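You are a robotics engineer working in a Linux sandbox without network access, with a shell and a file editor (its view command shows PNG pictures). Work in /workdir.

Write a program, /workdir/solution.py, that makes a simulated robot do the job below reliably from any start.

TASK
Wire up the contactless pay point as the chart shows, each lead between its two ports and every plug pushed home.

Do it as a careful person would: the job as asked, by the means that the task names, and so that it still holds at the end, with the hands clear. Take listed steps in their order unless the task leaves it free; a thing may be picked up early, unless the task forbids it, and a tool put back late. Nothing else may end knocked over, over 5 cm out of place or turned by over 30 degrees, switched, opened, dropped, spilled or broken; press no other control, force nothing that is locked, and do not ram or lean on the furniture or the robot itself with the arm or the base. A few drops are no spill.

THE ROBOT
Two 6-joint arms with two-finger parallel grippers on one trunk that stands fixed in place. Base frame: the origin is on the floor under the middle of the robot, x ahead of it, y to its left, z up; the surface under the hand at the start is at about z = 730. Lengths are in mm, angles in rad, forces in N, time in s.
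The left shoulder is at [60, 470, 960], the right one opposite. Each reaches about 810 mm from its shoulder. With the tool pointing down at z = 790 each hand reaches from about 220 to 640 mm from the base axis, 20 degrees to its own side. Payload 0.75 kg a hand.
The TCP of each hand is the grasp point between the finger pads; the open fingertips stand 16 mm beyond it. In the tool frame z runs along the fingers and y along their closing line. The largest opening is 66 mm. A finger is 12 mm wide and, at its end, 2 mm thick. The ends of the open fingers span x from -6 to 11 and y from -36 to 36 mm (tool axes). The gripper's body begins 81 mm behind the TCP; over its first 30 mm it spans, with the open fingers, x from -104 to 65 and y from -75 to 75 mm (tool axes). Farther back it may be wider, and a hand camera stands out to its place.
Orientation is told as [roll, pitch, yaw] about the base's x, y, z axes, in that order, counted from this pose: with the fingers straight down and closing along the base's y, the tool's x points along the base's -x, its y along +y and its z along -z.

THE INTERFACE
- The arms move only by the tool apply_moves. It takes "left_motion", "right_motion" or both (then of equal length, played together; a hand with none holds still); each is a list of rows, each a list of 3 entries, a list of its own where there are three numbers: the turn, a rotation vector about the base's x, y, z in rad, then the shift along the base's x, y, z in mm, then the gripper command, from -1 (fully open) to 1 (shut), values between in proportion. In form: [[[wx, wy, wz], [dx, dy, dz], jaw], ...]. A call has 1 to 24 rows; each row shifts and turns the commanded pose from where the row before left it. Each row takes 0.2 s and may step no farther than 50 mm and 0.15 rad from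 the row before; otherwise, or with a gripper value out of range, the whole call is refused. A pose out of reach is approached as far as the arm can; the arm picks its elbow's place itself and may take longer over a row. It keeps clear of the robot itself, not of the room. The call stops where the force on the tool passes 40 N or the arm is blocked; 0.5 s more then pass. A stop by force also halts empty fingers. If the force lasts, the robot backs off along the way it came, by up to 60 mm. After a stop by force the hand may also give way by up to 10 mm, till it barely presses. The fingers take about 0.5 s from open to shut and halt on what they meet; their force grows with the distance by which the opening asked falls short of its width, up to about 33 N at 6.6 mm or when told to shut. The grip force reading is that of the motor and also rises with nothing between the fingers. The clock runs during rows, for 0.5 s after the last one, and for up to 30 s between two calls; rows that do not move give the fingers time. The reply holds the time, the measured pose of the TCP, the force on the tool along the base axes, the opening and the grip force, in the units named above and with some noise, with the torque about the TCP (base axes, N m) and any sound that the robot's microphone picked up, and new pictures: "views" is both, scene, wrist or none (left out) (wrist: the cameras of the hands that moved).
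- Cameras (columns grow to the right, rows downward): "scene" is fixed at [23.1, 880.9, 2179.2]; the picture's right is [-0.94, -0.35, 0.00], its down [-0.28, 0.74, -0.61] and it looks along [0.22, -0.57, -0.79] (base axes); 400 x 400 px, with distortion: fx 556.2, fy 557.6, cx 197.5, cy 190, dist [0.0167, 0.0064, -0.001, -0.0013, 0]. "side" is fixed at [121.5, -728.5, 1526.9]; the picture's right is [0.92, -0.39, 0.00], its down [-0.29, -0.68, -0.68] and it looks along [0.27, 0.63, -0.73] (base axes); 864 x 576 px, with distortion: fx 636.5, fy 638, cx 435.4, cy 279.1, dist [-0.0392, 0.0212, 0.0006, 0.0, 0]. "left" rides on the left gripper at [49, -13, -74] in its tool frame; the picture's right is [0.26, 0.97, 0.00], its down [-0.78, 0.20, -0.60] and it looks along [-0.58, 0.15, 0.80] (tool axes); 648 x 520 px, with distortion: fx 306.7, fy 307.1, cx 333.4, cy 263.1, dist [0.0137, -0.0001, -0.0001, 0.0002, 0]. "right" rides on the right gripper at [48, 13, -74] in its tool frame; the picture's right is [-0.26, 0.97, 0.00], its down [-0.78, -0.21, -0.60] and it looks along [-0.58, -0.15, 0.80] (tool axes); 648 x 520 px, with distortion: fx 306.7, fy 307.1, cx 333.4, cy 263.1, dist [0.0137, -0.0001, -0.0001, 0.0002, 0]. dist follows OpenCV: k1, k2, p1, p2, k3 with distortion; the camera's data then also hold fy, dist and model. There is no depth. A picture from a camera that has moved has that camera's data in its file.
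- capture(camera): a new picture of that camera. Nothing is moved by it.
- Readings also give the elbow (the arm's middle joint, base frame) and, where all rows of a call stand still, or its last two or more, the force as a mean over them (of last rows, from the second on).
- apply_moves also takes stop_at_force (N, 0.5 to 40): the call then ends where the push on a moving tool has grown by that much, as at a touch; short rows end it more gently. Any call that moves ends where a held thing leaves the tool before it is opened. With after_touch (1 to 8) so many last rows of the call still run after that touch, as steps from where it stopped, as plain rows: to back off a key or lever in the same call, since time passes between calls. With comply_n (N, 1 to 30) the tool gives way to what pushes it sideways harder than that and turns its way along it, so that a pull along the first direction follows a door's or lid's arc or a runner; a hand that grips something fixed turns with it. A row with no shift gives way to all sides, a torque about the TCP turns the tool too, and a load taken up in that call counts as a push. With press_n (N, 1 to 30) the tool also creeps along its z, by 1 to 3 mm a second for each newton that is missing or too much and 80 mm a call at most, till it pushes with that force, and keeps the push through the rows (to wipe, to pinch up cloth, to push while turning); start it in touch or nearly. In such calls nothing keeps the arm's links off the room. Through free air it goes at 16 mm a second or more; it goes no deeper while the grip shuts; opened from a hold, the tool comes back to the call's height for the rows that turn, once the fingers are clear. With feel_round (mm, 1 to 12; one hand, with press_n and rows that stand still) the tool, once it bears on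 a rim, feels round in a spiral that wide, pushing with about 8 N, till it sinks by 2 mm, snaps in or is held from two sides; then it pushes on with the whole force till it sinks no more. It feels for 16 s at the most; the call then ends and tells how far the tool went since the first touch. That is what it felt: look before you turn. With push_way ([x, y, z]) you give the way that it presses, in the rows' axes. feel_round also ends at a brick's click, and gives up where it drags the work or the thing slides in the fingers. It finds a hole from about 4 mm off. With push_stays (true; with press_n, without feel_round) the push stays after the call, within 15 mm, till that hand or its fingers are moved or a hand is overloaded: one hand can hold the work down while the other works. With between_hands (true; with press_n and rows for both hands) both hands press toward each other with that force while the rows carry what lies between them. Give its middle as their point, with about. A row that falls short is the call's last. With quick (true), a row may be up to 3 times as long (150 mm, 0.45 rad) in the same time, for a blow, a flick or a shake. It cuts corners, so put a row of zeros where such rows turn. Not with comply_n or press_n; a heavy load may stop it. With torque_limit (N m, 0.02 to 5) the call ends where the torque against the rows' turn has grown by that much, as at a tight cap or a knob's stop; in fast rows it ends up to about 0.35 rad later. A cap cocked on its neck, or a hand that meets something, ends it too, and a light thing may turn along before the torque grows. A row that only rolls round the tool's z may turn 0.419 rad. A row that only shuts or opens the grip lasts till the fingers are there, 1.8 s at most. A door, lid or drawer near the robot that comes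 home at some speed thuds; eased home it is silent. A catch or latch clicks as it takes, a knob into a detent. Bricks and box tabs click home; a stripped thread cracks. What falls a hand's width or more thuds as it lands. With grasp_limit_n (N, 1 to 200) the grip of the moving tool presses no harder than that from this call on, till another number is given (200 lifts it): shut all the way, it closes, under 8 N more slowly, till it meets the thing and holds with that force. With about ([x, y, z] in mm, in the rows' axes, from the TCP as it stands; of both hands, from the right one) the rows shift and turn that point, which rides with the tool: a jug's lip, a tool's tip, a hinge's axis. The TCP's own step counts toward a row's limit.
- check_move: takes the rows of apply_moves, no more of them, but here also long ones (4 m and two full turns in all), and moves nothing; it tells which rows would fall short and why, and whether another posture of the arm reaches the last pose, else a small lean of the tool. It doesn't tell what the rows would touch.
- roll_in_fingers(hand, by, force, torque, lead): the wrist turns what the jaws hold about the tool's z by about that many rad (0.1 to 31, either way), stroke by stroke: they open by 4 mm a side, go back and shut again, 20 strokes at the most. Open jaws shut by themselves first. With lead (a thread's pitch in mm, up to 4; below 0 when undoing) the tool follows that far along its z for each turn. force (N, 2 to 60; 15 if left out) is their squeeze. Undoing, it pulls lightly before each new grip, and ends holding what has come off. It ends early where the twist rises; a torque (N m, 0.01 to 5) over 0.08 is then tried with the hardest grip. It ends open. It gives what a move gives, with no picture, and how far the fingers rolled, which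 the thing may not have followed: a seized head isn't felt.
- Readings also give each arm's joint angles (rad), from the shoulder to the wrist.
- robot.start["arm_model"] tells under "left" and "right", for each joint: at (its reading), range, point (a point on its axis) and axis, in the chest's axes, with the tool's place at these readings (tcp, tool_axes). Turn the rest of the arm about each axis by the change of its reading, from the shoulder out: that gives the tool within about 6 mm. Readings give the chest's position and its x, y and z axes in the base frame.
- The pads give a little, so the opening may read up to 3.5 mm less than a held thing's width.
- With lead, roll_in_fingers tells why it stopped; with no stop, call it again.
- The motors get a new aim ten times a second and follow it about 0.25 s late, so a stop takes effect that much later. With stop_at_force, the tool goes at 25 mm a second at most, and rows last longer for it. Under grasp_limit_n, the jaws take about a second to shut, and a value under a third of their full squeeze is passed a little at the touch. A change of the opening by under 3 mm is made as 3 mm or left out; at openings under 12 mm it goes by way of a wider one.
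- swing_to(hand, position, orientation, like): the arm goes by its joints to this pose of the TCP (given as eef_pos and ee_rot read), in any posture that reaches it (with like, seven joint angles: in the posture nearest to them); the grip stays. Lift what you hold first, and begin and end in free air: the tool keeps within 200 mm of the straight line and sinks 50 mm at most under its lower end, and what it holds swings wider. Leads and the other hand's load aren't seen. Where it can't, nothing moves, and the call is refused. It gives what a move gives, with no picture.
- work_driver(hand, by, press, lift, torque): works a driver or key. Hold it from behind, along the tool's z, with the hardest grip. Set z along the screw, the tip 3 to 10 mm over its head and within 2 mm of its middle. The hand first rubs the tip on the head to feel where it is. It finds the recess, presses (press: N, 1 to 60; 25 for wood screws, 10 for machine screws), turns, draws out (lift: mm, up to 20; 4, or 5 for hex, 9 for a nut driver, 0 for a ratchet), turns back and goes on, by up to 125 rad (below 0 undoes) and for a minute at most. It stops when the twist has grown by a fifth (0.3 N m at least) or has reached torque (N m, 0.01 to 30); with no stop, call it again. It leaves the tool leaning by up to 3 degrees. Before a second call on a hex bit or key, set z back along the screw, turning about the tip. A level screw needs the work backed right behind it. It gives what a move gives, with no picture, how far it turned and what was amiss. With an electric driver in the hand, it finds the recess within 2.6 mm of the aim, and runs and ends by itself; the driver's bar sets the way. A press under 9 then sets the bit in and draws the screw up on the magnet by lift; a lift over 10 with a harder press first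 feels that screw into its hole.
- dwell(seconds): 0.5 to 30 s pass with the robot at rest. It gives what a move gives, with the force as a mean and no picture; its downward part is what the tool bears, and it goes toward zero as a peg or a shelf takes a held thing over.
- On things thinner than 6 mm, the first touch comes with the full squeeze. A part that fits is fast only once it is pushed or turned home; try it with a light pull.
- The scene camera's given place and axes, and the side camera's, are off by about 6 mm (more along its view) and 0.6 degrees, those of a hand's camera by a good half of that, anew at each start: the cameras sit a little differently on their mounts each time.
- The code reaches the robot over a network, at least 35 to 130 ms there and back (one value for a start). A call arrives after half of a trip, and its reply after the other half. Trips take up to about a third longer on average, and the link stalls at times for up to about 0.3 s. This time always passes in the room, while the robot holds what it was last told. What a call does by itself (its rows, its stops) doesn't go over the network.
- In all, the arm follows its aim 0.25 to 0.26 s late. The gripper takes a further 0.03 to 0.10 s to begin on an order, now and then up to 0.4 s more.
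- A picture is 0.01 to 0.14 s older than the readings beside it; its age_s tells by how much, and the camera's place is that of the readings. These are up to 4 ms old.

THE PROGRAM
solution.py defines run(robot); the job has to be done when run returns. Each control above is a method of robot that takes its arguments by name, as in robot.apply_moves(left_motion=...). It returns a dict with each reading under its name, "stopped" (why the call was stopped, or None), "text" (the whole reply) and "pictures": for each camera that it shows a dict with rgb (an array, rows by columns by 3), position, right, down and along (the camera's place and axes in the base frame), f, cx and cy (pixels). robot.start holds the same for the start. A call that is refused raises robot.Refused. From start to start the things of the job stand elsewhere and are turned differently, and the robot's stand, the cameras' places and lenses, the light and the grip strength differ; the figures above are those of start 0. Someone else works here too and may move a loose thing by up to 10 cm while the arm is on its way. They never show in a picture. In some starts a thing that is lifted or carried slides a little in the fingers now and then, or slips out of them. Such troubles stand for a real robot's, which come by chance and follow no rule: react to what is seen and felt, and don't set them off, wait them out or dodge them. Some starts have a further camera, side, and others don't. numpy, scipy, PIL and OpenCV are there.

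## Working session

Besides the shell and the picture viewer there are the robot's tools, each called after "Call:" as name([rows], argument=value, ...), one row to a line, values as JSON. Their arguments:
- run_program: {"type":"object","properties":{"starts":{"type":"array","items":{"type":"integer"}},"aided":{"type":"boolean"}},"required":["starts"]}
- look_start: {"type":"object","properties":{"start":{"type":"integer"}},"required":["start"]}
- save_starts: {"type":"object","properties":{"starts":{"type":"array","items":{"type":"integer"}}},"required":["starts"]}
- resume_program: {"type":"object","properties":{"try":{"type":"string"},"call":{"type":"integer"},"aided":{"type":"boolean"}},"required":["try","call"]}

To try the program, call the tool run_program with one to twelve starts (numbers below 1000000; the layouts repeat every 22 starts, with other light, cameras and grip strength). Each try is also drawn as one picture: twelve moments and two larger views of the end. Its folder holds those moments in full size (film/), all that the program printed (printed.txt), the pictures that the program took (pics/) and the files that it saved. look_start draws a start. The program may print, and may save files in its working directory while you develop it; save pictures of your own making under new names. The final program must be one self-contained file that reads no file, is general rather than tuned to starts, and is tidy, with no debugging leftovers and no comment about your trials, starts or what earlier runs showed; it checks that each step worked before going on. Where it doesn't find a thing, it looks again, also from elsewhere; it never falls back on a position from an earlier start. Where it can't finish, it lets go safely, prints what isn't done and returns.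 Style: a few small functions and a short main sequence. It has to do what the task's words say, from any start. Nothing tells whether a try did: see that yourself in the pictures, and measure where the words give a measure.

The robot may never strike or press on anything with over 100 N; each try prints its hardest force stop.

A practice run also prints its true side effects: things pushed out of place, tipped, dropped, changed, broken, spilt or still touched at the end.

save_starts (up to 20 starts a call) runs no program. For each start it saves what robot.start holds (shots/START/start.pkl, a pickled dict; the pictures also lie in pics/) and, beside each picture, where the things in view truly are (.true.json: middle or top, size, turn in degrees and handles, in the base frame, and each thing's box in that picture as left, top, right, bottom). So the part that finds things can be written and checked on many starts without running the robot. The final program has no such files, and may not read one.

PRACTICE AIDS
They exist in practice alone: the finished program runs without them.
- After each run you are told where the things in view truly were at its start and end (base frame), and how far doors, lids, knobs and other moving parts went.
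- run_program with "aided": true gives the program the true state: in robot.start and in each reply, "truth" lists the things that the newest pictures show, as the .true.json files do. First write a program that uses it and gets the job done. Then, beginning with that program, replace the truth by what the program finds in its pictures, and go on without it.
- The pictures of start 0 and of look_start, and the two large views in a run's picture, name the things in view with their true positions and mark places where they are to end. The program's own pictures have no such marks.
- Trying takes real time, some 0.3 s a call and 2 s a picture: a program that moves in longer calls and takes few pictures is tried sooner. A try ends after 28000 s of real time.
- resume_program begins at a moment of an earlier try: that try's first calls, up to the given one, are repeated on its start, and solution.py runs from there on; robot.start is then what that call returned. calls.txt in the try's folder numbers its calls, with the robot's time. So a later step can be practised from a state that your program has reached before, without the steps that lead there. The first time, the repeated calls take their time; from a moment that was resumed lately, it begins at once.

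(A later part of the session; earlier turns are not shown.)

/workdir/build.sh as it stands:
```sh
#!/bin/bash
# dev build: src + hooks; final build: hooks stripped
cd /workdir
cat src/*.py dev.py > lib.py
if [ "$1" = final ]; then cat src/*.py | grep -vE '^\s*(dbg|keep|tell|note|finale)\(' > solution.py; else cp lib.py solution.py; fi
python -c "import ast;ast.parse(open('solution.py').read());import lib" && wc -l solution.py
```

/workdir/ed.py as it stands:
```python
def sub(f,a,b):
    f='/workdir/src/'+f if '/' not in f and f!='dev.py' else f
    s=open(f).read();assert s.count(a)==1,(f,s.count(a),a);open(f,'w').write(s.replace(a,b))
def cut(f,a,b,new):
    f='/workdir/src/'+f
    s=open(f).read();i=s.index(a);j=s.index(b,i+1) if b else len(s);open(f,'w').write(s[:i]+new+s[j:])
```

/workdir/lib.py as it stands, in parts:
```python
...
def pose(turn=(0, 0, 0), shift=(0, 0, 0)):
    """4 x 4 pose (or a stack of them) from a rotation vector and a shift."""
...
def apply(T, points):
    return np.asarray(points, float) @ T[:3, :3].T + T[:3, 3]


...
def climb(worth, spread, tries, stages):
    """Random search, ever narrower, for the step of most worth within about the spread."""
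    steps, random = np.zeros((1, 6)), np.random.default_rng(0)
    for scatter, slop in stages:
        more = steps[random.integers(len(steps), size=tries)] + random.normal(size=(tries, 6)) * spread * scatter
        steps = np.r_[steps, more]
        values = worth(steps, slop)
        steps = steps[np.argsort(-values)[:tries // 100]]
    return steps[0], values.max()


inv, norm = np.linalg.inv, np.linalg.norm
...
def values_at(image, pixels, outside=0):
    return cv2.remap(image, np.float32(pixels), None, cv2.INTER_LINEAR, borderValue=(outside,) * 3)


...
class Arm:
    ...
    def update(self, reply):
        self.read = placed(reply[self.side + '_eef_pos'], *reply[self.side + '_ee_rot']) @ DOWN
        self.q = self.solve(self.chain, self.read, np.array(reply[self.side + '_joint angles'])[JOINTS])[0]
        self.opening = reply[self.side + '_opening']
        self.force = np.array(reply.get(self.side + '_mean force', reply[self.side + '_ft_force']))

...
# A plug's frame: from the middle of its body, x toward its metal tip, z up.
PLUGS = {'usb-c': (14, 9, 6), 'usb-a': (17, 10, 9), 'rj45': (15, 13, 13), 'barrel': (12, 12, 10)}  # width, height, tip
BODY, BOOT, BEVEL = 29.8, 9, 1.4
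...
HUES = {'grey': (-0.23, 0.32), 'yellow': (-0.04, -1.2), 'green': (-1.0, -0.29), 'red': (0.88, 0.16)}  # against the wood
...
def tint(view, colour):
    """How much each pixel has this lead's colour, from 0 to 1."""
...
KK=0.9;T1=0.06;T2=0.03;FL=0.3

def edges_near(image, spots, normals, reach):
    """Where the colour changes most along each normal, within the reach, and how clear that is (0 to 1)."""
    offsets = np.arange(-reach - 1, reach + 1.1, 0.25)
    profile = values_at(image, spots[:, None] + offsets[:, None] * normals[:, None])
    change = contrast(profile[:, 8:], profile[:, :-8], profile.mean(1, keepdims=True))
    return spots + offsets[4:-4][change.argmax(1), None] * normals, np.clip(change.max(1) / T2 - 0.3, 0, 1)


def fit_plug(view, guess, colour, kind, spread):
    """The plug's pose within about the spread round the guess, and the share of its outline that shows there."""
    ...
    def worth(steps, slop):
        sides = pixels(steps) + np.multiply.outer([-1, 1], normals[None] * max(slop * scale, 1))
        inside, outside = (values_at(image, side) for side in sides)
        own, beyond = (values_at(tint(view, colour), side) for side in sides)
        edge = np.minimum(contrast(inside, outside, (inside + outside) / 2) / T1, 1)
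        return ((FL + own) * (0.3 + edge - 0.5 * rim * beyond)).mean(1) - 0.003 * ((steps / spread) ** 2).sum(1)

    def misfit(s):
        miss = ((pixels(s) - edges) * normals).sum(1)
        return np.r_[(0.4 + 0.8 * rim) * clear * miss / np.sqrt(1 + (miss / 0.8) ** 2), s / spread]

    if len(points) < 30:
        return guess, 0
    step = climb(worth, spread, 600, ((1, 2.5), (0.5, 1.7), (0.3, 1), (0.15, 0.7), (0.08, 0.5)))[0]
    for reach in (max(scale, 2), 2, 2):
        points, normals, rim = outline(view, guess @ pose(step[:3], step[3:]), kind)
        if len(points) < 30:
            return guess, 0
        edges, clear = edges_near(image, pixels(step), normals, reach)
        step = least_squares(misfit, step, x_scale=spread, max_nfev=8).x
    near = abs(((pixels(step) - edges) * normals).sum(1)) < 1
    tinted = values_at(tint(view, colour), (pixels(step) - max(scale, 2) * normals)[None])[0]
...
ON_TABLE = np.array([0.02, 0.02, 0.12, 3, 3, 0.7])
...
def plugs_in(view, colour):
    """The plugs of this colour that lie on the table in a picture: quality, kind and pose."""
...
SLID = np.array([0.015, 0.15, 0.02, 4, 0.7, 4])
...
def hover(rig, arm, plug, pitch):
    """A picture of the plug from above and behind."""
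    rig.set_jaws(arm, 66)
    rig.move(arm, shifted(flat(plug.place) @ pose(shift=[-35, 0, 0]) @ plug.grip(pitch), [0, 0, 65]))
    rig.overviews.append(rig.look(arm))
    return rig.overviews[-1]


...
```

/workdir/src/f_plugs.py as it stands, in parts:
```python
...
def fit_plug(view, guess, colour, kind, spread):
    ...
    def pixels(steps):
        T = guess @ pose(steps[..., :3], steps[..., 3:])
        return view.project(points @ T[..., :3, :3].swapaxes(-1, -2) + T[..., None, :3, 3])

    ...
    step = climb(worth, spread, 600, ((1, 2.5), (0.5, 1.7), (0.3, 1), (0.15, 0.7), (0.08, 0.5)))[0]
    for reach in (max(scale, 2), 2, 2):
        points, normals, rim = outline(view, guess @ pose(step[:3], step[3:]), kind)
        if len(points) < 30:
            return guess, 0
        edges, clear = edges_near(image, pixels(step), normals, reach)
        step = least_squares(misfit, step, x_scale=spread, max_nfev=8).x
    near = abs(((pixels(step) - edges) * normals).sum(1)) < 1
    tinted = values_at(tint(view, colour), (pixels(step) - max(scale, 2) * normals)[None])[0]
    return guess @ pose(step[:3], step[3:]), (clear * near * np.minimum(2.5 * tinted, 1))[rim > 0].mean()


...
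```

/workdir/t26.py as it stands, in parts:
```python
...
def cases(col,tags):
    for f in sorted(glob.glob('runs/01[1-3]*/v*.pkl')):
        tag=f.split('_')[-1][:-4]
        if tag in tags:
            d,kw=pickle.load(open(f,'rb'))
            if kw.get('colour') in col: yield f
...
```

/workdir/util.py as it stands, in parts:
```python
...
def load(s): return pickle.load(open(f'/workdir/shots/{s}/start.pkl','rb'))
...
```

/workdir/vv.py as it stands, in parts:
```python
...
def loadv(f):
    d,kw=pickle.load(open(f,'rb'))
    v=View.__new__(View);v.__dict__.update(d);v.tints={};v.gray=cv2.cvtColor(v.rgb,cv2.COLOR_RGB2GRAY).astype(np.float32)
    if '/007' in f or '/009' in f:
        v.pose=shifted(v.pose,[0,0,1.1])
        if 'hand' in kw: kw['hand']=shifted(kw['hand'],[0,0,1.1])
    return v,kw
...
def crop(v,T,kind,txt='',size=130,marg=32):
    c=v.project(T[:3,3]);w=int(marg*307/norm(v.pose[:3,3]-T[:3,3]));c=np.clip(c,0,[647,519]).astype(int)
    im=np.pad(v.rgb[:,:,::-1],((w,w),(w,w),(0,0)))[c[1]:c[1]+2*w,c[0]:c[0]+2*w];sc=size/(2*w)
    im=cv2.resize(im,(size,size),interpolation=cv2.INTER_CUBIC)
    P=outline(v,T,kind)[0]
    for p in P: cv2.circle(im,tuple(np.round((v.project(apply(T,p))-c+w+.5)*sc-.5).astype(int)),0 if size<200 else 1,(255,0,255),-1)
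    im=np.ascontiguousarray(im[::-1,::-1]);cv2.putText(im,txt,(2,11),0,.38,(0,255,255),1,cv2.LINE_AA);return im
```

View /workdir/tmp/m1.png

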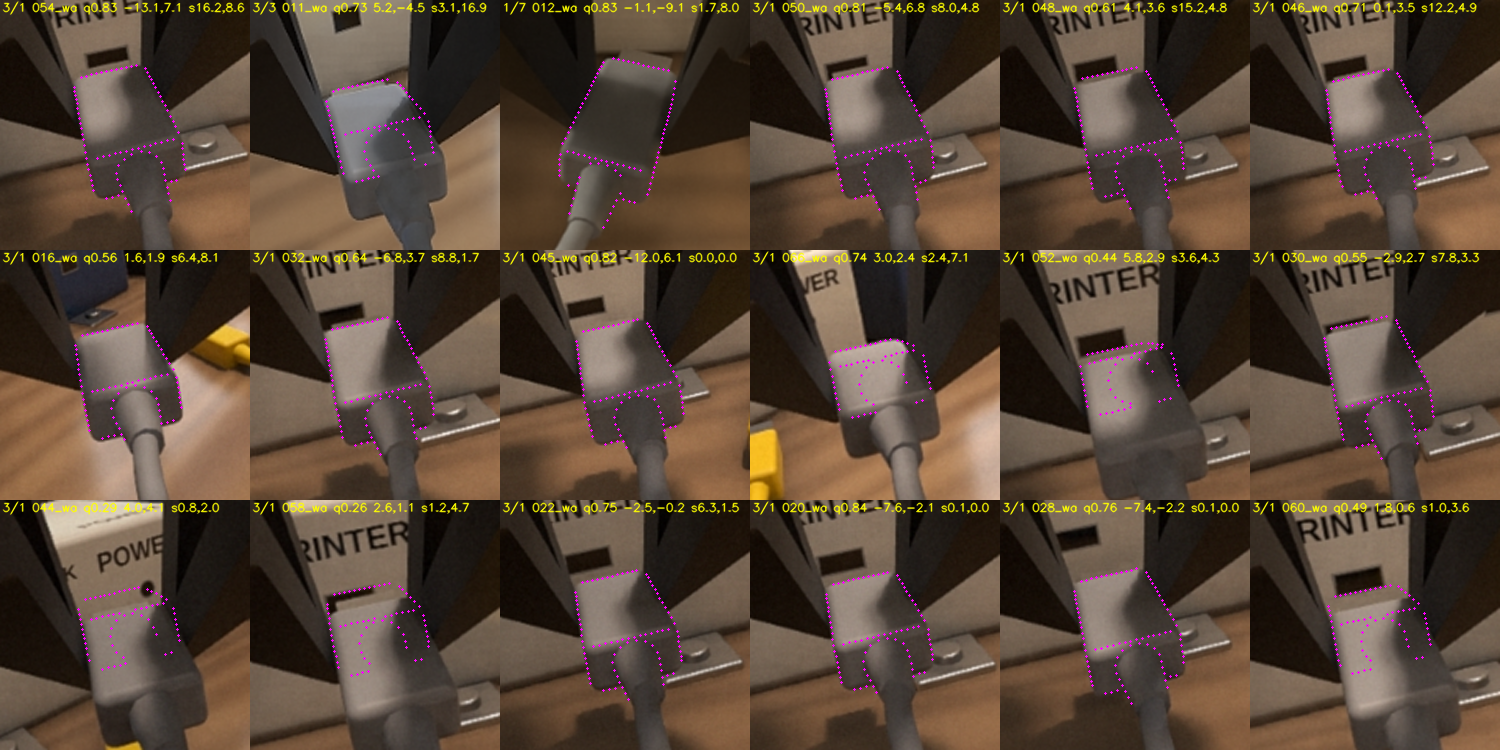

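```bash
cd /workdir; cat > /tmp/e.py <<'E'
import sys;sys.path.insert(0,'/workdir')
from ed import *
sub('f_plugs.py','climb(worth, spread, 600, ((1, 2.5), (0.5, 1.7), (0.3, 1), (0.15, 0.7), (0.08, 0.5)))[0]','climb(worth, spread, NT, STG)[0]')
sub('f_plugs.py','KK=0.9;','NT=600;STG=((1, 2.5), (0.5, 1.7), (0.3, 1), (0.15, 0.7), (0.08, 0.5));KK=0.9;')
E
python /tmp/e.py; ./build.sh; cat > t27.py <<'E'
from vv import *
import lib,sys,multiprocessing as mp
from t26 import cases
def spread(f): return ON_TABLE*[1,1,.4,1,1,1] if 'near' in f else SLID
def ref(f):
    v,kw=loadv(f);best=(None,-1)
    lib.NT=4000;lib.STG=((1.3,1),(.5,.8),(.25,.6),(.1,.5))
    for s in ((0,0,0),(-8,0,0)) if '013_start1' in f and kw['colour']=='grey' else ((0,0,0),):
        best=max(best,lib.fit_plug(v,kw['place']@pose(shift=s),kw['colour'],kw['kind'],spread(f)),key=lambda b:b[1])
    return f,best
if __name__=='__main__':
    fs=list(cases(['grey'],['near','watch']))+list(cases(['green','red','yellow'],['near']))[::2]+list(cases(['green','red','yellow'],['watch']))[::4]
    with mp.Pool(2) as p: R=dict(p.map(ref,fs))
    pickle.dump(R,open('tmp/ref.pkl','wb'))
    rows=[]
    for f,(T,q) in R.items():
        v,kw=loadv(f);m=apply(inv(kw['place'])@T,[BODY/2+9,0,0])-[BODY/2+9,0,0]
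        rows.append(((abs(m[0])/2+abs(m[2]))*(0.1 if '013_start1' in f and kw['colour']=='grey' else 1)+4*(1-q),f,T,q,m))
    rows.sort(key=lambda r:-r[0]);ims=[]
    print(len(rows),np.percentile([r[3] for r in rows],[0,10,50]))
    for _,f,T,q,m in rows[:24]:
        v,kw=loadv(f)
        ims.append(crop(v,T,kw['kind'],f"{f[7]}/{f.split('/')[1][9:]} {f.split('/')[-1][1:7]} q{q:.2f} {m[0]:.1f},{m[2]:.1f}",220,26))
    montage(ims,6)
E
export OMP_NUM_THREADS=1; time python t27.py
```

```text
1074 solution.py
200 [0.3191784  0.54019651 0.81587207]
real	0m37.807s
user	1m7.005s
sys	0m3.754s
```

View /workdir/tmp/m1.png

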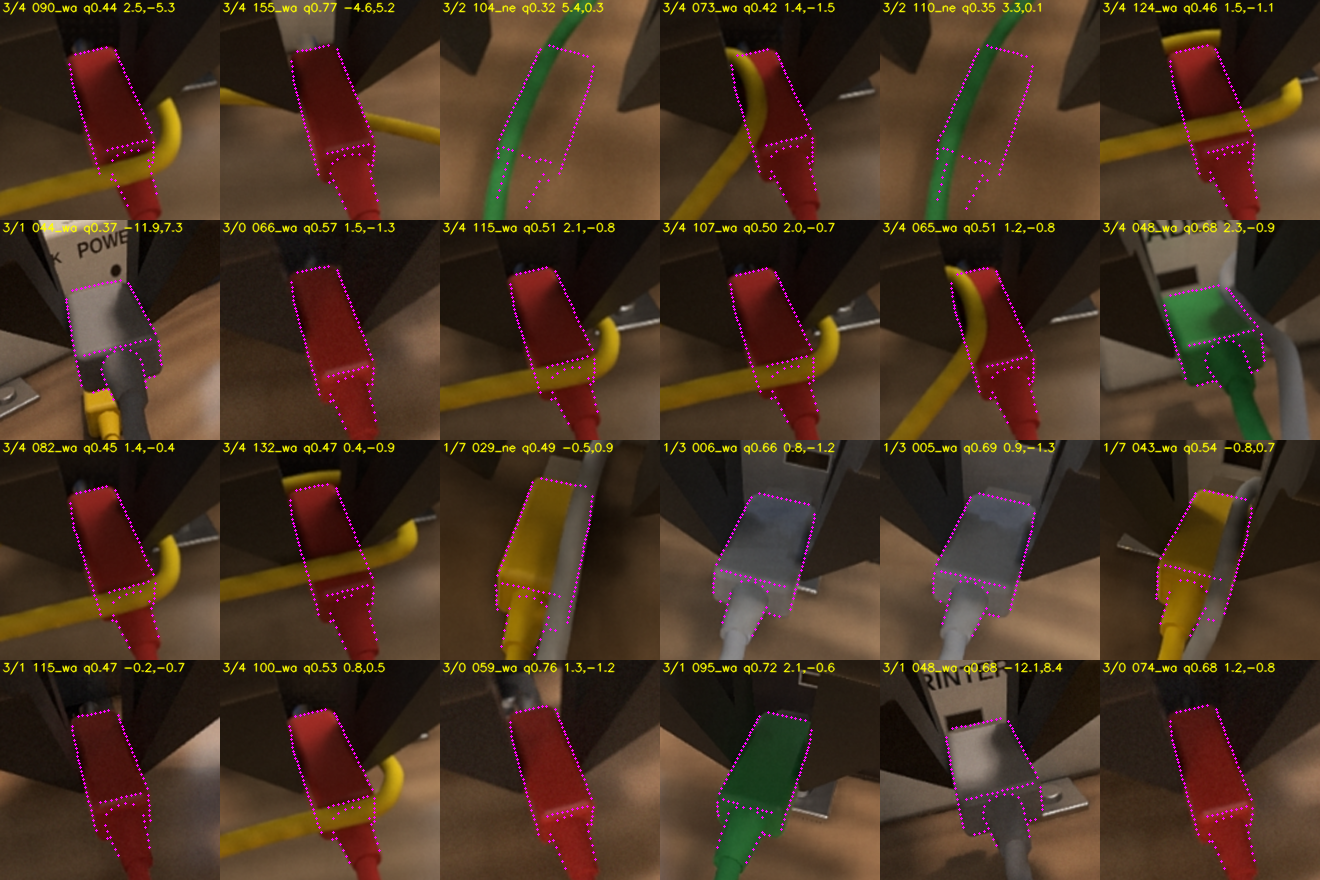

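```bash
cd /workdir; cat > t28.py <<'E'
from vv import *
import lib,sys,time,multiprocessing as mp
from t27 import spread
R=pickle.load(open('tmp/ref.pkl','rb'))
def job(a):
    f,cfg=a;lib.__dict__.update(cfg);v,kw=loadv(f);T0=R[f][0];rng=np.random.default_rng(hash(f[-14:-10])%1 + int(f.split('/v')[1][:3]));out=[]
    lib.tint(v,kw['colour']);t=time.process_time()
    for k in range(2):
        s=rng.normal(size=6)*spread(f)*[.5,.7,.5,.7,.5,.5]
        T,q=lib.fit_plug(v,T0@pose(s[:3],s[3:]),kw['colour'],kw['kind'],spread(f))
        m=apply(inv(T0)@T,[BODY/2+9,0,0])-[BODY/2+9,0,0];out.append((abs(m[0])/2+abs(m[2])+abs(m[1]),q,R[f][1]))
    return out,(time.process_time()-t)/2
fs=[f for f in R if R[f][1]>.4]
A=((1.3,1),(.5,.8),(.25,.6),(.1,.5));B=((1.2,1.3),(.6,1),(.35,.8),(.2,.6),(.1,.5));C=((1.2,.8),(.5,.6),(.25,.5),(.1,.4))
base=dict(KK=.9,T1=.06,T2=.03,FL=.3,NT=1500,STG=A)
for cfg in eval(sys.argv[1]):
    with mp.Pool(2) as p: O=p.map(job,[(f,{**base,**cfg}) for f in fs])
    E=np.array([o[0] for o in O]);g=np.array([loadv(f)[1]['colour']=='grey' for f in fs]);bad=E[...,0]>2
    print({k:v for k,v in cfg.items()},'bad grey',bad[g].sum(),'/',bad[g].size,'other',bad[~g].sum(),'/',bad[~g].size,'med',np.median(E[...,0]).round(2),'qbad',np.sort(E[bad][:,1]).round(2)[-5:],'t',round(np.mean([o[1] for o in O]),2),flush=True)
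E
export OMP_NUM_THREADS=1; time python t28.py '[{},dict(STG=B),dict(STG=C),dict(NT=3000),dict(FL=1),dict(KK=.8),dict(KK=.95),dict(T1=.1),dict(T1=.04)]'
```

```text
{} bad grey 11 / 186 other 6 / 208 med 0.22 qbad [0.7  0.75 0.76 0.76 0.89] t 0.12
{'STG': ((1.2, 1.3), (0.6, 1), (0.35, 0.8), (0.2, 0.6), (0.1, 0.5))} bad grey 11 / 186 other 2 / 208 med 0.21 qbad [0.68 0.69 0.74 0.75 0.84] t 0.15
{'STG': ((1.2, 0.8), (0.5, 0.6), (0.25, 0.5), (0.1, 0.4))} bad grey 15 / 186 other 5 / 208 med 0.2 qbad [0.71 0.72 0.72 0.74 0.8 ] t 0.13
{'NT': 3000} bad grey 14 / 186 other 5 / 208 med 0.21 qbad [0.74 0.76 0.76 0.77 0.79] t 0.25
{'FL': 1} bad grey 18 / 186 other 1 / 208 med 0.2 qbad [0.74 0.74 0.75 0.77 0.8 ] t 0.12
{'KK': 0.8} bad grey 14 / 186 other 7 / 208 med 0.27 qbad [0.76 0.79 0.8  0.84 0.92] t 0.14
{'KK': 0.95} bad grey 16 / 186 other 12 / 208 med 0.27 qbad [0.74 0.77 0.78 0.88 0.97] t 0.14
{'T1': 0.1} bad grey 30 / 186 other 1 / 208 med 0.22 qbad [0.74 0.74 0.75 0.78 0.78] t 0.14
{'T1': 0.04} bad grey 15 / 186 other 8 / 208 med 0.22 qbad [0.75 0.75 0.76 0.77 0.77] t 0.13
real	4m51.694s
user	8m38.807s
sys	0m48.659s
```

```bash
cd /workdir; cat > t29.py <<'E'
from vv import *
import lib,sys,time,multiprocessing as mp
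from t27 import spread
R=pickle.load(open('tmp/ref.pkl','rb'))
def job(a):
    f,cfg=a;lib.__dict__.update(cfg);v,kw=loadv(f);T0=R[f][0];rng=np.random.default_rng(int(f.split('/v')[1][:3]));out=[]
    for k in range(2):
        s=rng.normal(size=6)*spread(f)*[.5,.7,.5,.7,.5,.5]
        T,q=lib.fit_plug(v,T0@pose(s[:3],s[3:]),kw['colour'],kw['kind'],spread(f))
        m=apply(inv(T0)@T,[BODY/2+9,0,0])-[BODY/2+9,0,0];e=abs(m[0])/2+abs(m[2])+abs(m[1])
        if e>2: out.append(crop(v,T,kw['kind'],f"{f[7]}/{f.split('/')[1][9:]} {f.split('/')[-1][1:7]} q{q:.2f}/{R[f][1]:.2f} {m[0]:.1f},{m[2]:.1f}",220,26))
    return out
fs=[f for f in R if R[f][1]>.4]
B=((1.2,1.3),(.6,1),(.35,.8),(.2,.6),(.1,.5))
with mp.Pool(2) as p: O=p.map(job,[(f,{**dict(NT=1500,STG=B),**eval(sys.argv[1])}) for f in fs])
ims=sum(O,[]);print(len(ims));montage(ims[:21],7)
E
export OMP_NUM_THREADS=1; python t29.py '{}'
```

```text
13
```

View /workdir/tmp/m1.png

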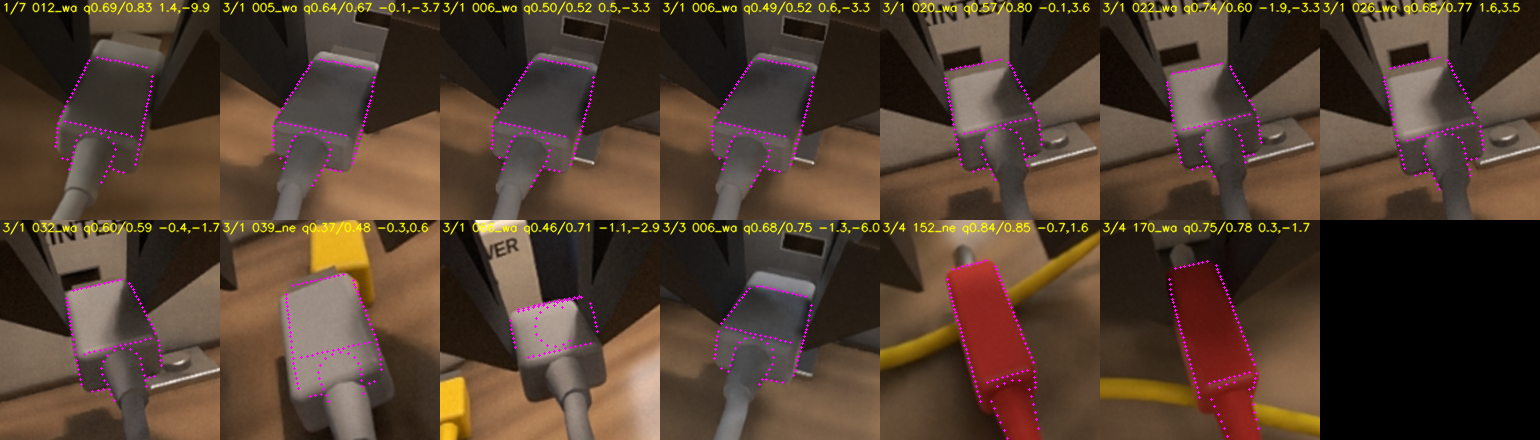

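```bash
cd /workdir; cat > /tmp/e.py <<'E'
import sys;sys.path.insert(0,'/workdir')
from ed import *
sub('f_plugs.py','climb(worth, spread, NT, STG)[0]','climb(worth, spread, int(150 * np.clip(scale, 1, 3) ** 2), ((1.2, 1.3), (0.6, 1), (0.35, 0.8), (0.2, 0.6), (0.1, 0.5)))[0]')
cut('f_plugs.py','NT=600','\n\ndef edges_near','')
sub('f_plugs.py','KK *','0.9 *');sub('f_plugs.py','/ T1','/ 0.06');sub('f_plugs.py','/ T2','/ 0.03');sub('f_plugs.py','(FL + own)','(0.4 + own)')
sub('b_geom.py','[:tries // 100]','[:max(tries // 100, 5)]')
E
python /tmp/e.py; ./build.sh; cat > t30.py <<'E'
from vv import *
import lib,multiprocessing as mp,collections
from t26 import cases
def job(f):
    v,kw=loadv(f)
    T,q=fit_plug(v,kw['place'],kw['colour'],kw['kind'],np.array([.01,.01,.03,3,1,3]))
    return (kw['kind'],kw['colour'],f.split('_')[-1][:-4]),(inv(kw['place'])@T)[:3,3],q
fs=list(cases(list(HUES),['near','gripped','seated']))
with mp.Pool(2) as p: O=p.map(job,fs)
D=collections.defaultdict(list)
for k,d,q in O:
    if q>.5: D[k].append([*d,q])
for k in sorted(D):
    a=np.array(D[k]);m=np.median(a,0);print(k,len(a),m.round(2),(1.48*np.median(abs(a-m),0)).round(2))
E
export OMP_NUM_THREADS=1; python t30.py
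```

```text
1073 solution.py
('barrel', 'red', 'gripped') 20 [ 0.88 -0.45 -0.38  0.68] [1.07 0.16 0.63 0.12]
('barrel', 'red', 'near') 24 [ 1.01 -0.12 -1.06  0.93] [0.53 0.06 0.62 0.07]
('barrel', 'red', 'seated') 16 [-0.21  0.04  0.18  0.95] [2.54 0.58 1.85 0.07]
('rj45', 'yellow', 'gripped') 16 [-0.07 -0.2   0.35  0.84] [0.88 0.15 0.73 0.05]
('rj45', 'yellow', 'near') 16 [-0.01  0.15  0.08  0.92] [0.46 0.32 0.8  0.08]
('rj45', 'yellow', 'seated') 16 [ 0.19  0.06 -0.45  1.  ] [1.99 0.46 1.43 0.  ]
('usb-a', 'green', 'gripped') 14 [ 1.06  0.35 -0.43  0.84] [1.08 0.23 0.51 0.1 ]
('usb-a', 'green', 'near') 18 [ 0.42  0.04 -0.39  1.  ] [0.53 0.09 0.27 0.  ]
('usb-a', 'green', 'seated') 6 [ 1.44 -0.1  -0.98  1.  ] [0.7  0.33 0.38 0.  ]
('usb-a', 'grey', 'gripped') 17 [-0.02 -0.1  -0.31  0.77] [0.47 0.18 0.41 0.09]
('usb-a', 'grey', 'near') 22 [-0.07 -0.02  0.01  0.97] [0.23 0.04 0.49 0.04]
('usb-a', 'grey', 'seated') 16 [ 0.3   0.   -0.21  0.98] [0.62 0.1  0.45 0.03]
('usb-c', 'green', 'gripped') 16 [-0.18  0.44  0.03  0.91] [0.52 0.18 0.49 0.04]
('usb-c', 'green', 'near') 16 [-0.07 -0.    0.11  0.99] [0.37 0.05 0.42 0.01]
('usb-c', 'green', 'seated') 8 [-0.67 -0.27  0.5   0.99] [0.61 0.13 0.41 0.01]
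```

```bash
cd /workdir; python - <<'E'
from ed import *
sub('f_plugs.py',"'barrel': (12, 12, 10)","'barrel': (11.8, 11.8, 10)")
E
./build.sh; ls runs/009_start3 | head -5; cat > t31.py <<'E'
from vv import *
import lib,multiprocessing as mp,collections,time
def job(f):
    v,kw=loadv(f);t=time.process_time()
    return [(q,f,c,k,T) for c in HUES for q,k,T in plugs_in(v,c)],time.process_time()-t
fs=sorted(glob.glob('runs/01[1-3]*/v*hover.pkl'))
with mp.Pool(2) as p: O=p.map(job,fs)
print(np.mean([o[1] for o in O]));O=sorted(sum([o[0] for o in O],[]),key=lambda o:-o[0]);pickle.dump(O,open('tmp/det.pkl','wb'))
print(np.histogram([o[0] for o in O],np.arange(0,1.05,.1))[0])
O=[o for o in O if .25<o[0]<.75]
O=O[::max(1,len(O)//72+(len(O)%72>0))]
montage([crop(loadv(f)[0],T,k,f'{c} {k[-1]} {q:.2f}',120,40) for q,f,c,k,T in O],12)
E
export OMP_NUM_THREADS=1; python t31.py
```

```text
1073 solution.py
calls.txt
dev.txt
film
film.png
pics
1.1719855970158732
[303  80 125  80  23  13  22  33  22 138]
```

View /workdir/tmp/m1.png

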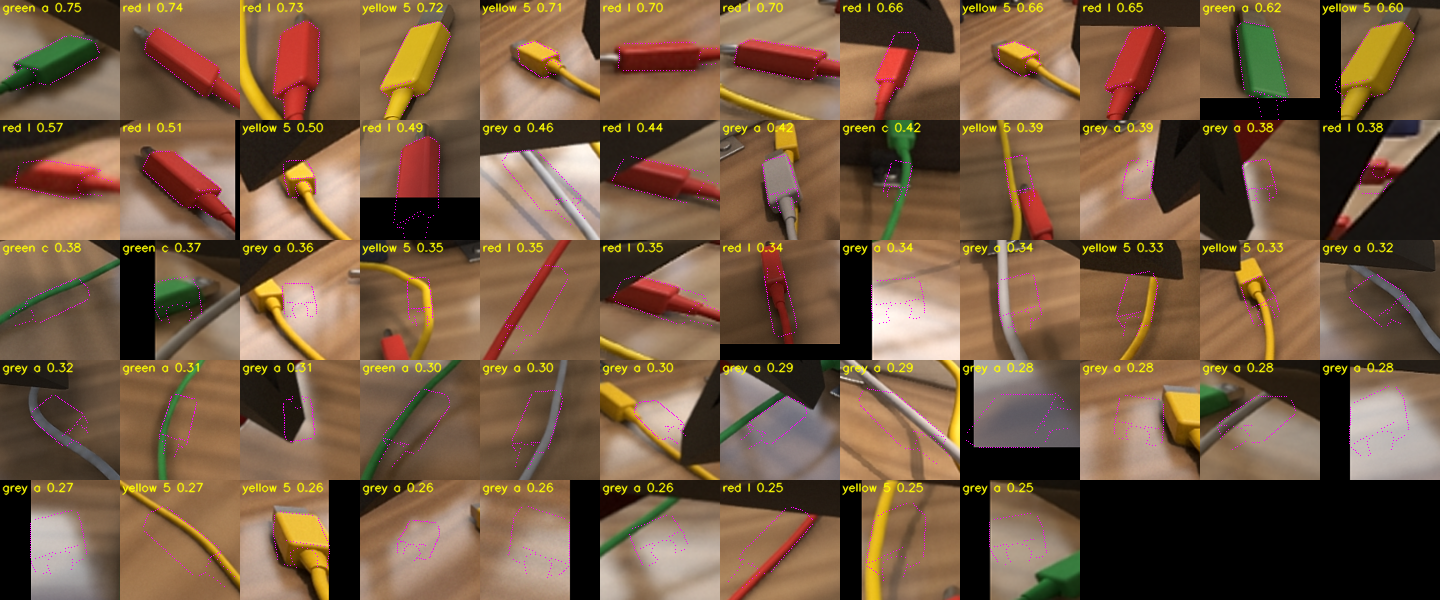

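```bash
cd /workdir; python - <<'E'
from ed import *
sub('f_plugs.py',"""    tinted = values_at(tint(view, colour), (pixels(step) - max(scale, 2) * normals)[None])[0]
""","""    tinted = values_at(tint(view, colour), pixels(step) - np.multiply.outer([max(scale, 2), 5 * scale], normals)).min(0)
""")
E
./build.sh; export OMP_NUM_THREADS=1; python t31.py; sed -n '/grey 1 /,/yellow 0 /p' runs/013_start4/dev.txt | grep '^    '| cut -c1-150;  sed -n '/yellow 2 /,/green 0 /p' runs/013_start1/dev.txt | grep -E '^    (F|2|r)'| cut -c1-150; sed -n '/yellow 0 /,/yellow 1 /p' runs/013_start5/dev.txt | grep -E '^    (F|2|r)'| cut -c1-150; sed -n '/green 0 /,/green 1 /p' runs/013_start4/dev.txt | grep -E '^    (F|2|r)'| cut -c1-150
```

```text
1073 solution.py
1.1100406774444442
[333  85 105  65  26  11  26  29  21 138]
    -16 [-16.9 0.8 0.0] [0.1 0.0 -0.0] [-7.3 -8.1 2.0]  
    -12 [-11.9 -0.1 -0.2] [0.1 -0.0 -0.0] [-7.2 -8.1 2.2]  
    -9 [-9.7 0.5 -0.3] [0.1 0.0 -0.0] [-7.2 -8.1 2.2]  
    -6 [-5.6 -0.2 -0.1] [0.2 0.1 -0.2] [-7.8 -8.3 2.1]  
    -3.50 [-3.8 -0.1 0.1] [0.0 0.0 -0.0] [-7.9 -8.0 2.4]  
    -1.20 [-1.1 0.0 -0.5] [0.0 -0.0 -0.0] [-7.7 -8.4 2.3]  
    2.20 [0.0 0.7 -0.4] [-0.1 0.1 -0.2] [-9.9 -9.8 3.0]  
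    F4 [0.3 0.9 -0.3] [0.0 0.1 -0.0] [-7.5 -3.0 1.9]  
    F8 [1.9 0.8 -0.5] [0.4 -0.1 -0.2] [-8.5 -1.3 -0.5]  
    F12 [2.8 1.0 -0.5] [0.4 -0.1 -0.5] [-15.1 -2.3 0.7]  
    F16 [2.9 1.1 -0.7] [0.3 -0.0 -0.5] [-21.8 -5.9 0.8]  
    F20 [5.7 1.1 -0.0] [0.5 -0.5 -0.2] [-18.4 0.5 -0.0]  
    F24 [7.3 0.4 -0.1] [0.1 -0.6 0.3] [-26.9 -6.4 -2.1] ['heard: snap'] stopped in row 3 (right hand): the arm was blocked; the commanded pose
    relax [7.3 0.4 -0.1] [0.1 -0.6 0.3] [-26.9 -6.4 -2.1] ['heard: snap'] stopped in row 3 (right hand): the arm was blocked; the commanded pose
    2.20 [0.1 1.5 -0.1] [0.2 0.0 0.5] [-8.3 -8.0 1.9]  
    F4 [2.3 -0.9 1.0] [-0.2 -0.0 0.1] [-9.5 -6.5 0.4]  
    F8 [2.6 -0.7 1.0] [-0.3 -0.0 0.4] [-12.0 -5.6 -0.6]  
    F12 [4.0 -0.3 1.0] [-0.1 -0.1 0.2] [-14.0 -3.8 -0.7]  
    F16 [6.8 -0.3 0.9] [0.0 -0.1 0.1] [-20.2 -5.8 -0.5]  
    F20 [8.9 -0.2 0.6] [0.1 -0.3 -0.3] [-26.5 -7.3 0.1]  
    F24 [11.2 -0.9 0.8] [0.0 -0.4 -0.0] [-28.3 -5.5 -0.0]  stopped in row 3 (right hand): the arm was blocked; the commanded pose
    relax [11.2 -0.9 0.8] [0.0 -0.4 -0.0] [-28.3 -5.5 -0.0]  stopped in row 3 (right hand): the arm was blocked; the commanded pose
    2.20 [-0.2 0.4 -1.1] [0.1 0.4 0.2] [-9.9 -9.7 2.7]  
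    F4 [1.9 -0.6 0.0] [-0.3 -0.0 -0.3] [-6.9 -4.1 0.7]  
    F8 [4.5 -0.4 -0.2] [-0.3 -0.1 -0.1] [-11.7 -5.8 0.6]  
    F12 [7.4 -0.2 -0.3] [-0.2 -0.2 -0.1] [-17.0 -6.3 1.2]  
    F16 [12.0 -0.1 -0.4] [-0.1 -0.3 -0.0] [-19.6 -5.8 1.0] ['heard: snap'] 
    relax [11.9 -0.5 -0.1] [0.0 -0.4 -0.3] [-2.1 -1.6 -0.6]  
    2.20 [-0.1 1.4 -1.0] [0.0 0.2 0.2] [-7.9 -5.4 2.5]  
    F4 [-0.1 1.4 -1.0] [0.0 0.2 0.3] [-9.7 -4.0 1.0]  
    F8 [0.0 1.5 -1.1] [-0.3 0.4 0.3] [-17.7 -6.9 4.1]  
    F12 [0.0 1.6 -1.2] [-0.3 0.3 0.1] [-15.4 -1.2 3.3]  
    relax [-1.1 0.8 -1.5] [-0.5 0.7 0.1] [-2.9 -2.4 -0.7]  
    2.20 [2.0 -0.4 0.4] [0.1 -0.4 0.2] [-7.0 -5.5 2.8]  
    F4 [2.5 -1.1 0.3] [0.0 -0.0 0.2] [-7.2 -3.6 -2.1]  
    F8 [2.7 -0.9 0.3] [-0.1 0.1 0.4] [-10.1 -2.5 -1.5]  
    F12 [4.0 -1.1 0.2] [0.0 -0.1 0.4] [-13.1 -1.3 -1.9]  
    F16 [6.3 -0.8 0.4] [0.1 -0.2 0.4] [-17.2 -2.1 -3.3]  
    F20 [7.2 -0.9 0.2] [0.1 -0.1 0.2] [-25.1 -4.7 -1.6]  
    F24 [8.2 -0.5 -0.0] [0.1 -0.1 0.2] [-28.6 -3.6 -0.7]  
    F28 [10.3 -0.7 -0.2] [0.1 -0.3 0.3] [-31.1 -4.1 -1.6]  
    F32 [13.0 -1.1 0.2] [0.0 -0.4 0.4] [-35.1 -4.1 -1.8] ['heard: snap'] stopped in row 3 (right hand): the arm was blocked; the commanded pose
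    relax [13.0 -1.1 0.2] [0.0 -0.4 0.4] [-35.1 -4.1 -1.8] ['heard: snap'] stopped in row 3 (right hand): the arm was blocked; the commanded pose
    2.20 [0.5 -0.8 -0.6] [0.2 0.0 -0.5] [-10.0 4.8 3.1]  
    F4 [0.8 -0.8 -0.5] [0.2 0.2 -0.1] [-9.8 3.1 1.0]  
    F8 [1.3 -0.7 -0.5] [0.3 0.2 -0.5] [-10.9 0.8 0.5]  
    F12 [2.3 -0.0 -0.6] [0.5 0.0 -0.4] [-17.8 3.6 0.7]  
    F16 [3.3 0.2 -0.5] [0.7 -0.0 -1.1] [-21.4 4.1 0.4]  
    F20 [3.9 0.2 -0.5] [0.6 -0.1 -1.1] [-23.6 2.3 1.1]  
    F24 [6.9 0.6 -0.5] [0.5 -0.5 -1.4] [-24.2 1.5 -3.2] ['heard: snap'] 
    relax [6.8 0.4 -0.5] [0.5 -0.5 -1.0] [-2.1 1.2 -2.5]  
```

```bash
cd /workdir; grep -A4 -h '^down' runs/013_start2/dev.txt | grep -E '^(down|grip|watch)' | cut -c1-120 | sed -n '12,30p'; cat > t32.py <<'E'
from vv import *
for f in sorted(glob.glob('runs/013_start2/v*near.pkl')):
    v,kw=loadv(f)
    T,q=fit_plug(v,kw['place'],kw['colour'],kw['kind'],np.array([.02,.02,.05,3,3,3]))
    print(f[-13:],kw['colour'],kw['place'][:3,3].round(1),'z',round(kw['place'][2,3]-PLUGS[kw['kind']][1]/2,1),round(T[2,3]-PLUGS[kw['kind']][1]/2,1),round(q,2),len(v.points))
E
python t32.py
```

```text
down [0.4 -0.2 0.0 -1.3 -0.3 1.7] [-4.4 3.4 9.0]
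grip yellow rj45 0.52 2.07 -1.68 13.70 15
watch 0.46 0.69 [-0.1 -0.8 -0.0 -1.1 0.6 -0.7] [-0.2 -4.6 -0.5 -2.6 0.0 0.8] 2
down [-0.2 -0.3 0.0 1.2 -1.0 1.6] [0.1 0.6 14.6]
grip green usb-c 0.99 -1.82 -1.59 12.90 14
watch 0.84 0.89 [0.2 0.1 -0.8 0.0 0.8 -0.4] [-0.2 -1.6 -1.2 0.4 0.9 -1.1] 0
down [-0.3 -0.7 0.0 1.8 -0.8 1.9] [0.6 -0.0 11.1]
grip green usb-c 0.99 -1.89 -1.76 12.90 14
watch 0.87 0.86 [0.1 -0.1 0.4 -0.3 0.6 -0.5] [-0.2 -0.6 0.4 -0.2 0.6 -0.7] 2
down [0.1 -0.5 -0.3 1.3 0.4 2.4] [-7.2 2.7 16.1]
grip green usb-c 1.00 -1.64 -2.35 12.90 14
watch 0.92 0.91 [-0.0 -0.2 0.7 0.1 0.7 -0.1] [-0.3 -0.6 0.7 0.0 0.7 -0.2] 5
down [0.0 0.1 -0.1 0.4 0.0 2.0] [-8.2 2.1 10.7]
grip green usb-c 0.97 -0.90 -2.27 12.90 14
watch 0.90 0.91 [-0.1 -0.1 -0.2 -0.0 0.7 0.1] [0.0 0.1 -0.1 -0.1 0.6 0.3] 0
down [-0.1 -0.2 -0.1 0.0 -1.1 2.0] [-7.3 2.4 14.1]
grip green usb-c 1.00 -0.94 -2.00 12.90 14
watch 0.91 0.93 [0.3 -0.4 -0.5 0.4 0.7 -0.1] [-0.1 -1.1 -0.6 0.5 0.7 -0.3] 3
down [0.0 0.1 -0.3 -1.3 0.9 2.0] [-14.0 3.1 18.3]
v002_near.pkl grey [-156.1   33.9    6.3] z 1.3 1.7 0.85 6
v005_near.pkl grey [-148.6   35.6    6.2] z 1.2 1.4 0.93 6
v013_near.pkl grey [-122.4  -64.9    5.2] z 0.2 -0.8 0.75 3
v020_near.pkl yellow [ -67.1 -149.7    6.8] z 0.3 -0.0 0.91 3
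v027_near.pkl yellow [-55.7 -33.4   5.6] z -0.9 0.3 0.98 3
v034_near.pkl green [-99.2 389.9   3.6] z -0.9 -0.6 1.0 2
v055_near.pkl green [-119.9  359.3    3.6] z -0.9 -0.5 1.0 4
v076_near.pkl green [-114.7  327.2    3.4] z -1.1 -0.7 0.96 3
v080_near.pkl green [-81.8 351.3   3.7] z -0.8 -1.0 1.0 5
v084_near.pkl green [-113.6  319.3    3.8] z -0.7 -0.6 1.0 3
v088_near.pkl green [-81.7 342.4   3.6] z -0.9 -0.4 1.0 5
v092_near.pkl green [-114.6  312.     3.8] z -0.7 -0.3 0.99 2
v096_near.pkl green [-82.3 336.3   3.8] z -0.7 -0.5 0.99 5
v104_near.pkl green [-150.7  366.3    4.5] z 0.0 0.3 0.01 2
v107_near.pkl green [-155.2  368.     4.5] z 0.0 -3.0 0.02 2
v110_near.pkl green [-149.8  366.1    4.6] z 0.1 2.7 0.01 2
v113_near.pkl red [ -94.1 -369.4    5.2] z -0.7 -0.8 0.96 0
v120_near.pkl red [ -94.2 -252.6    5.7] z -0.2 -0.3 1.0 1
```

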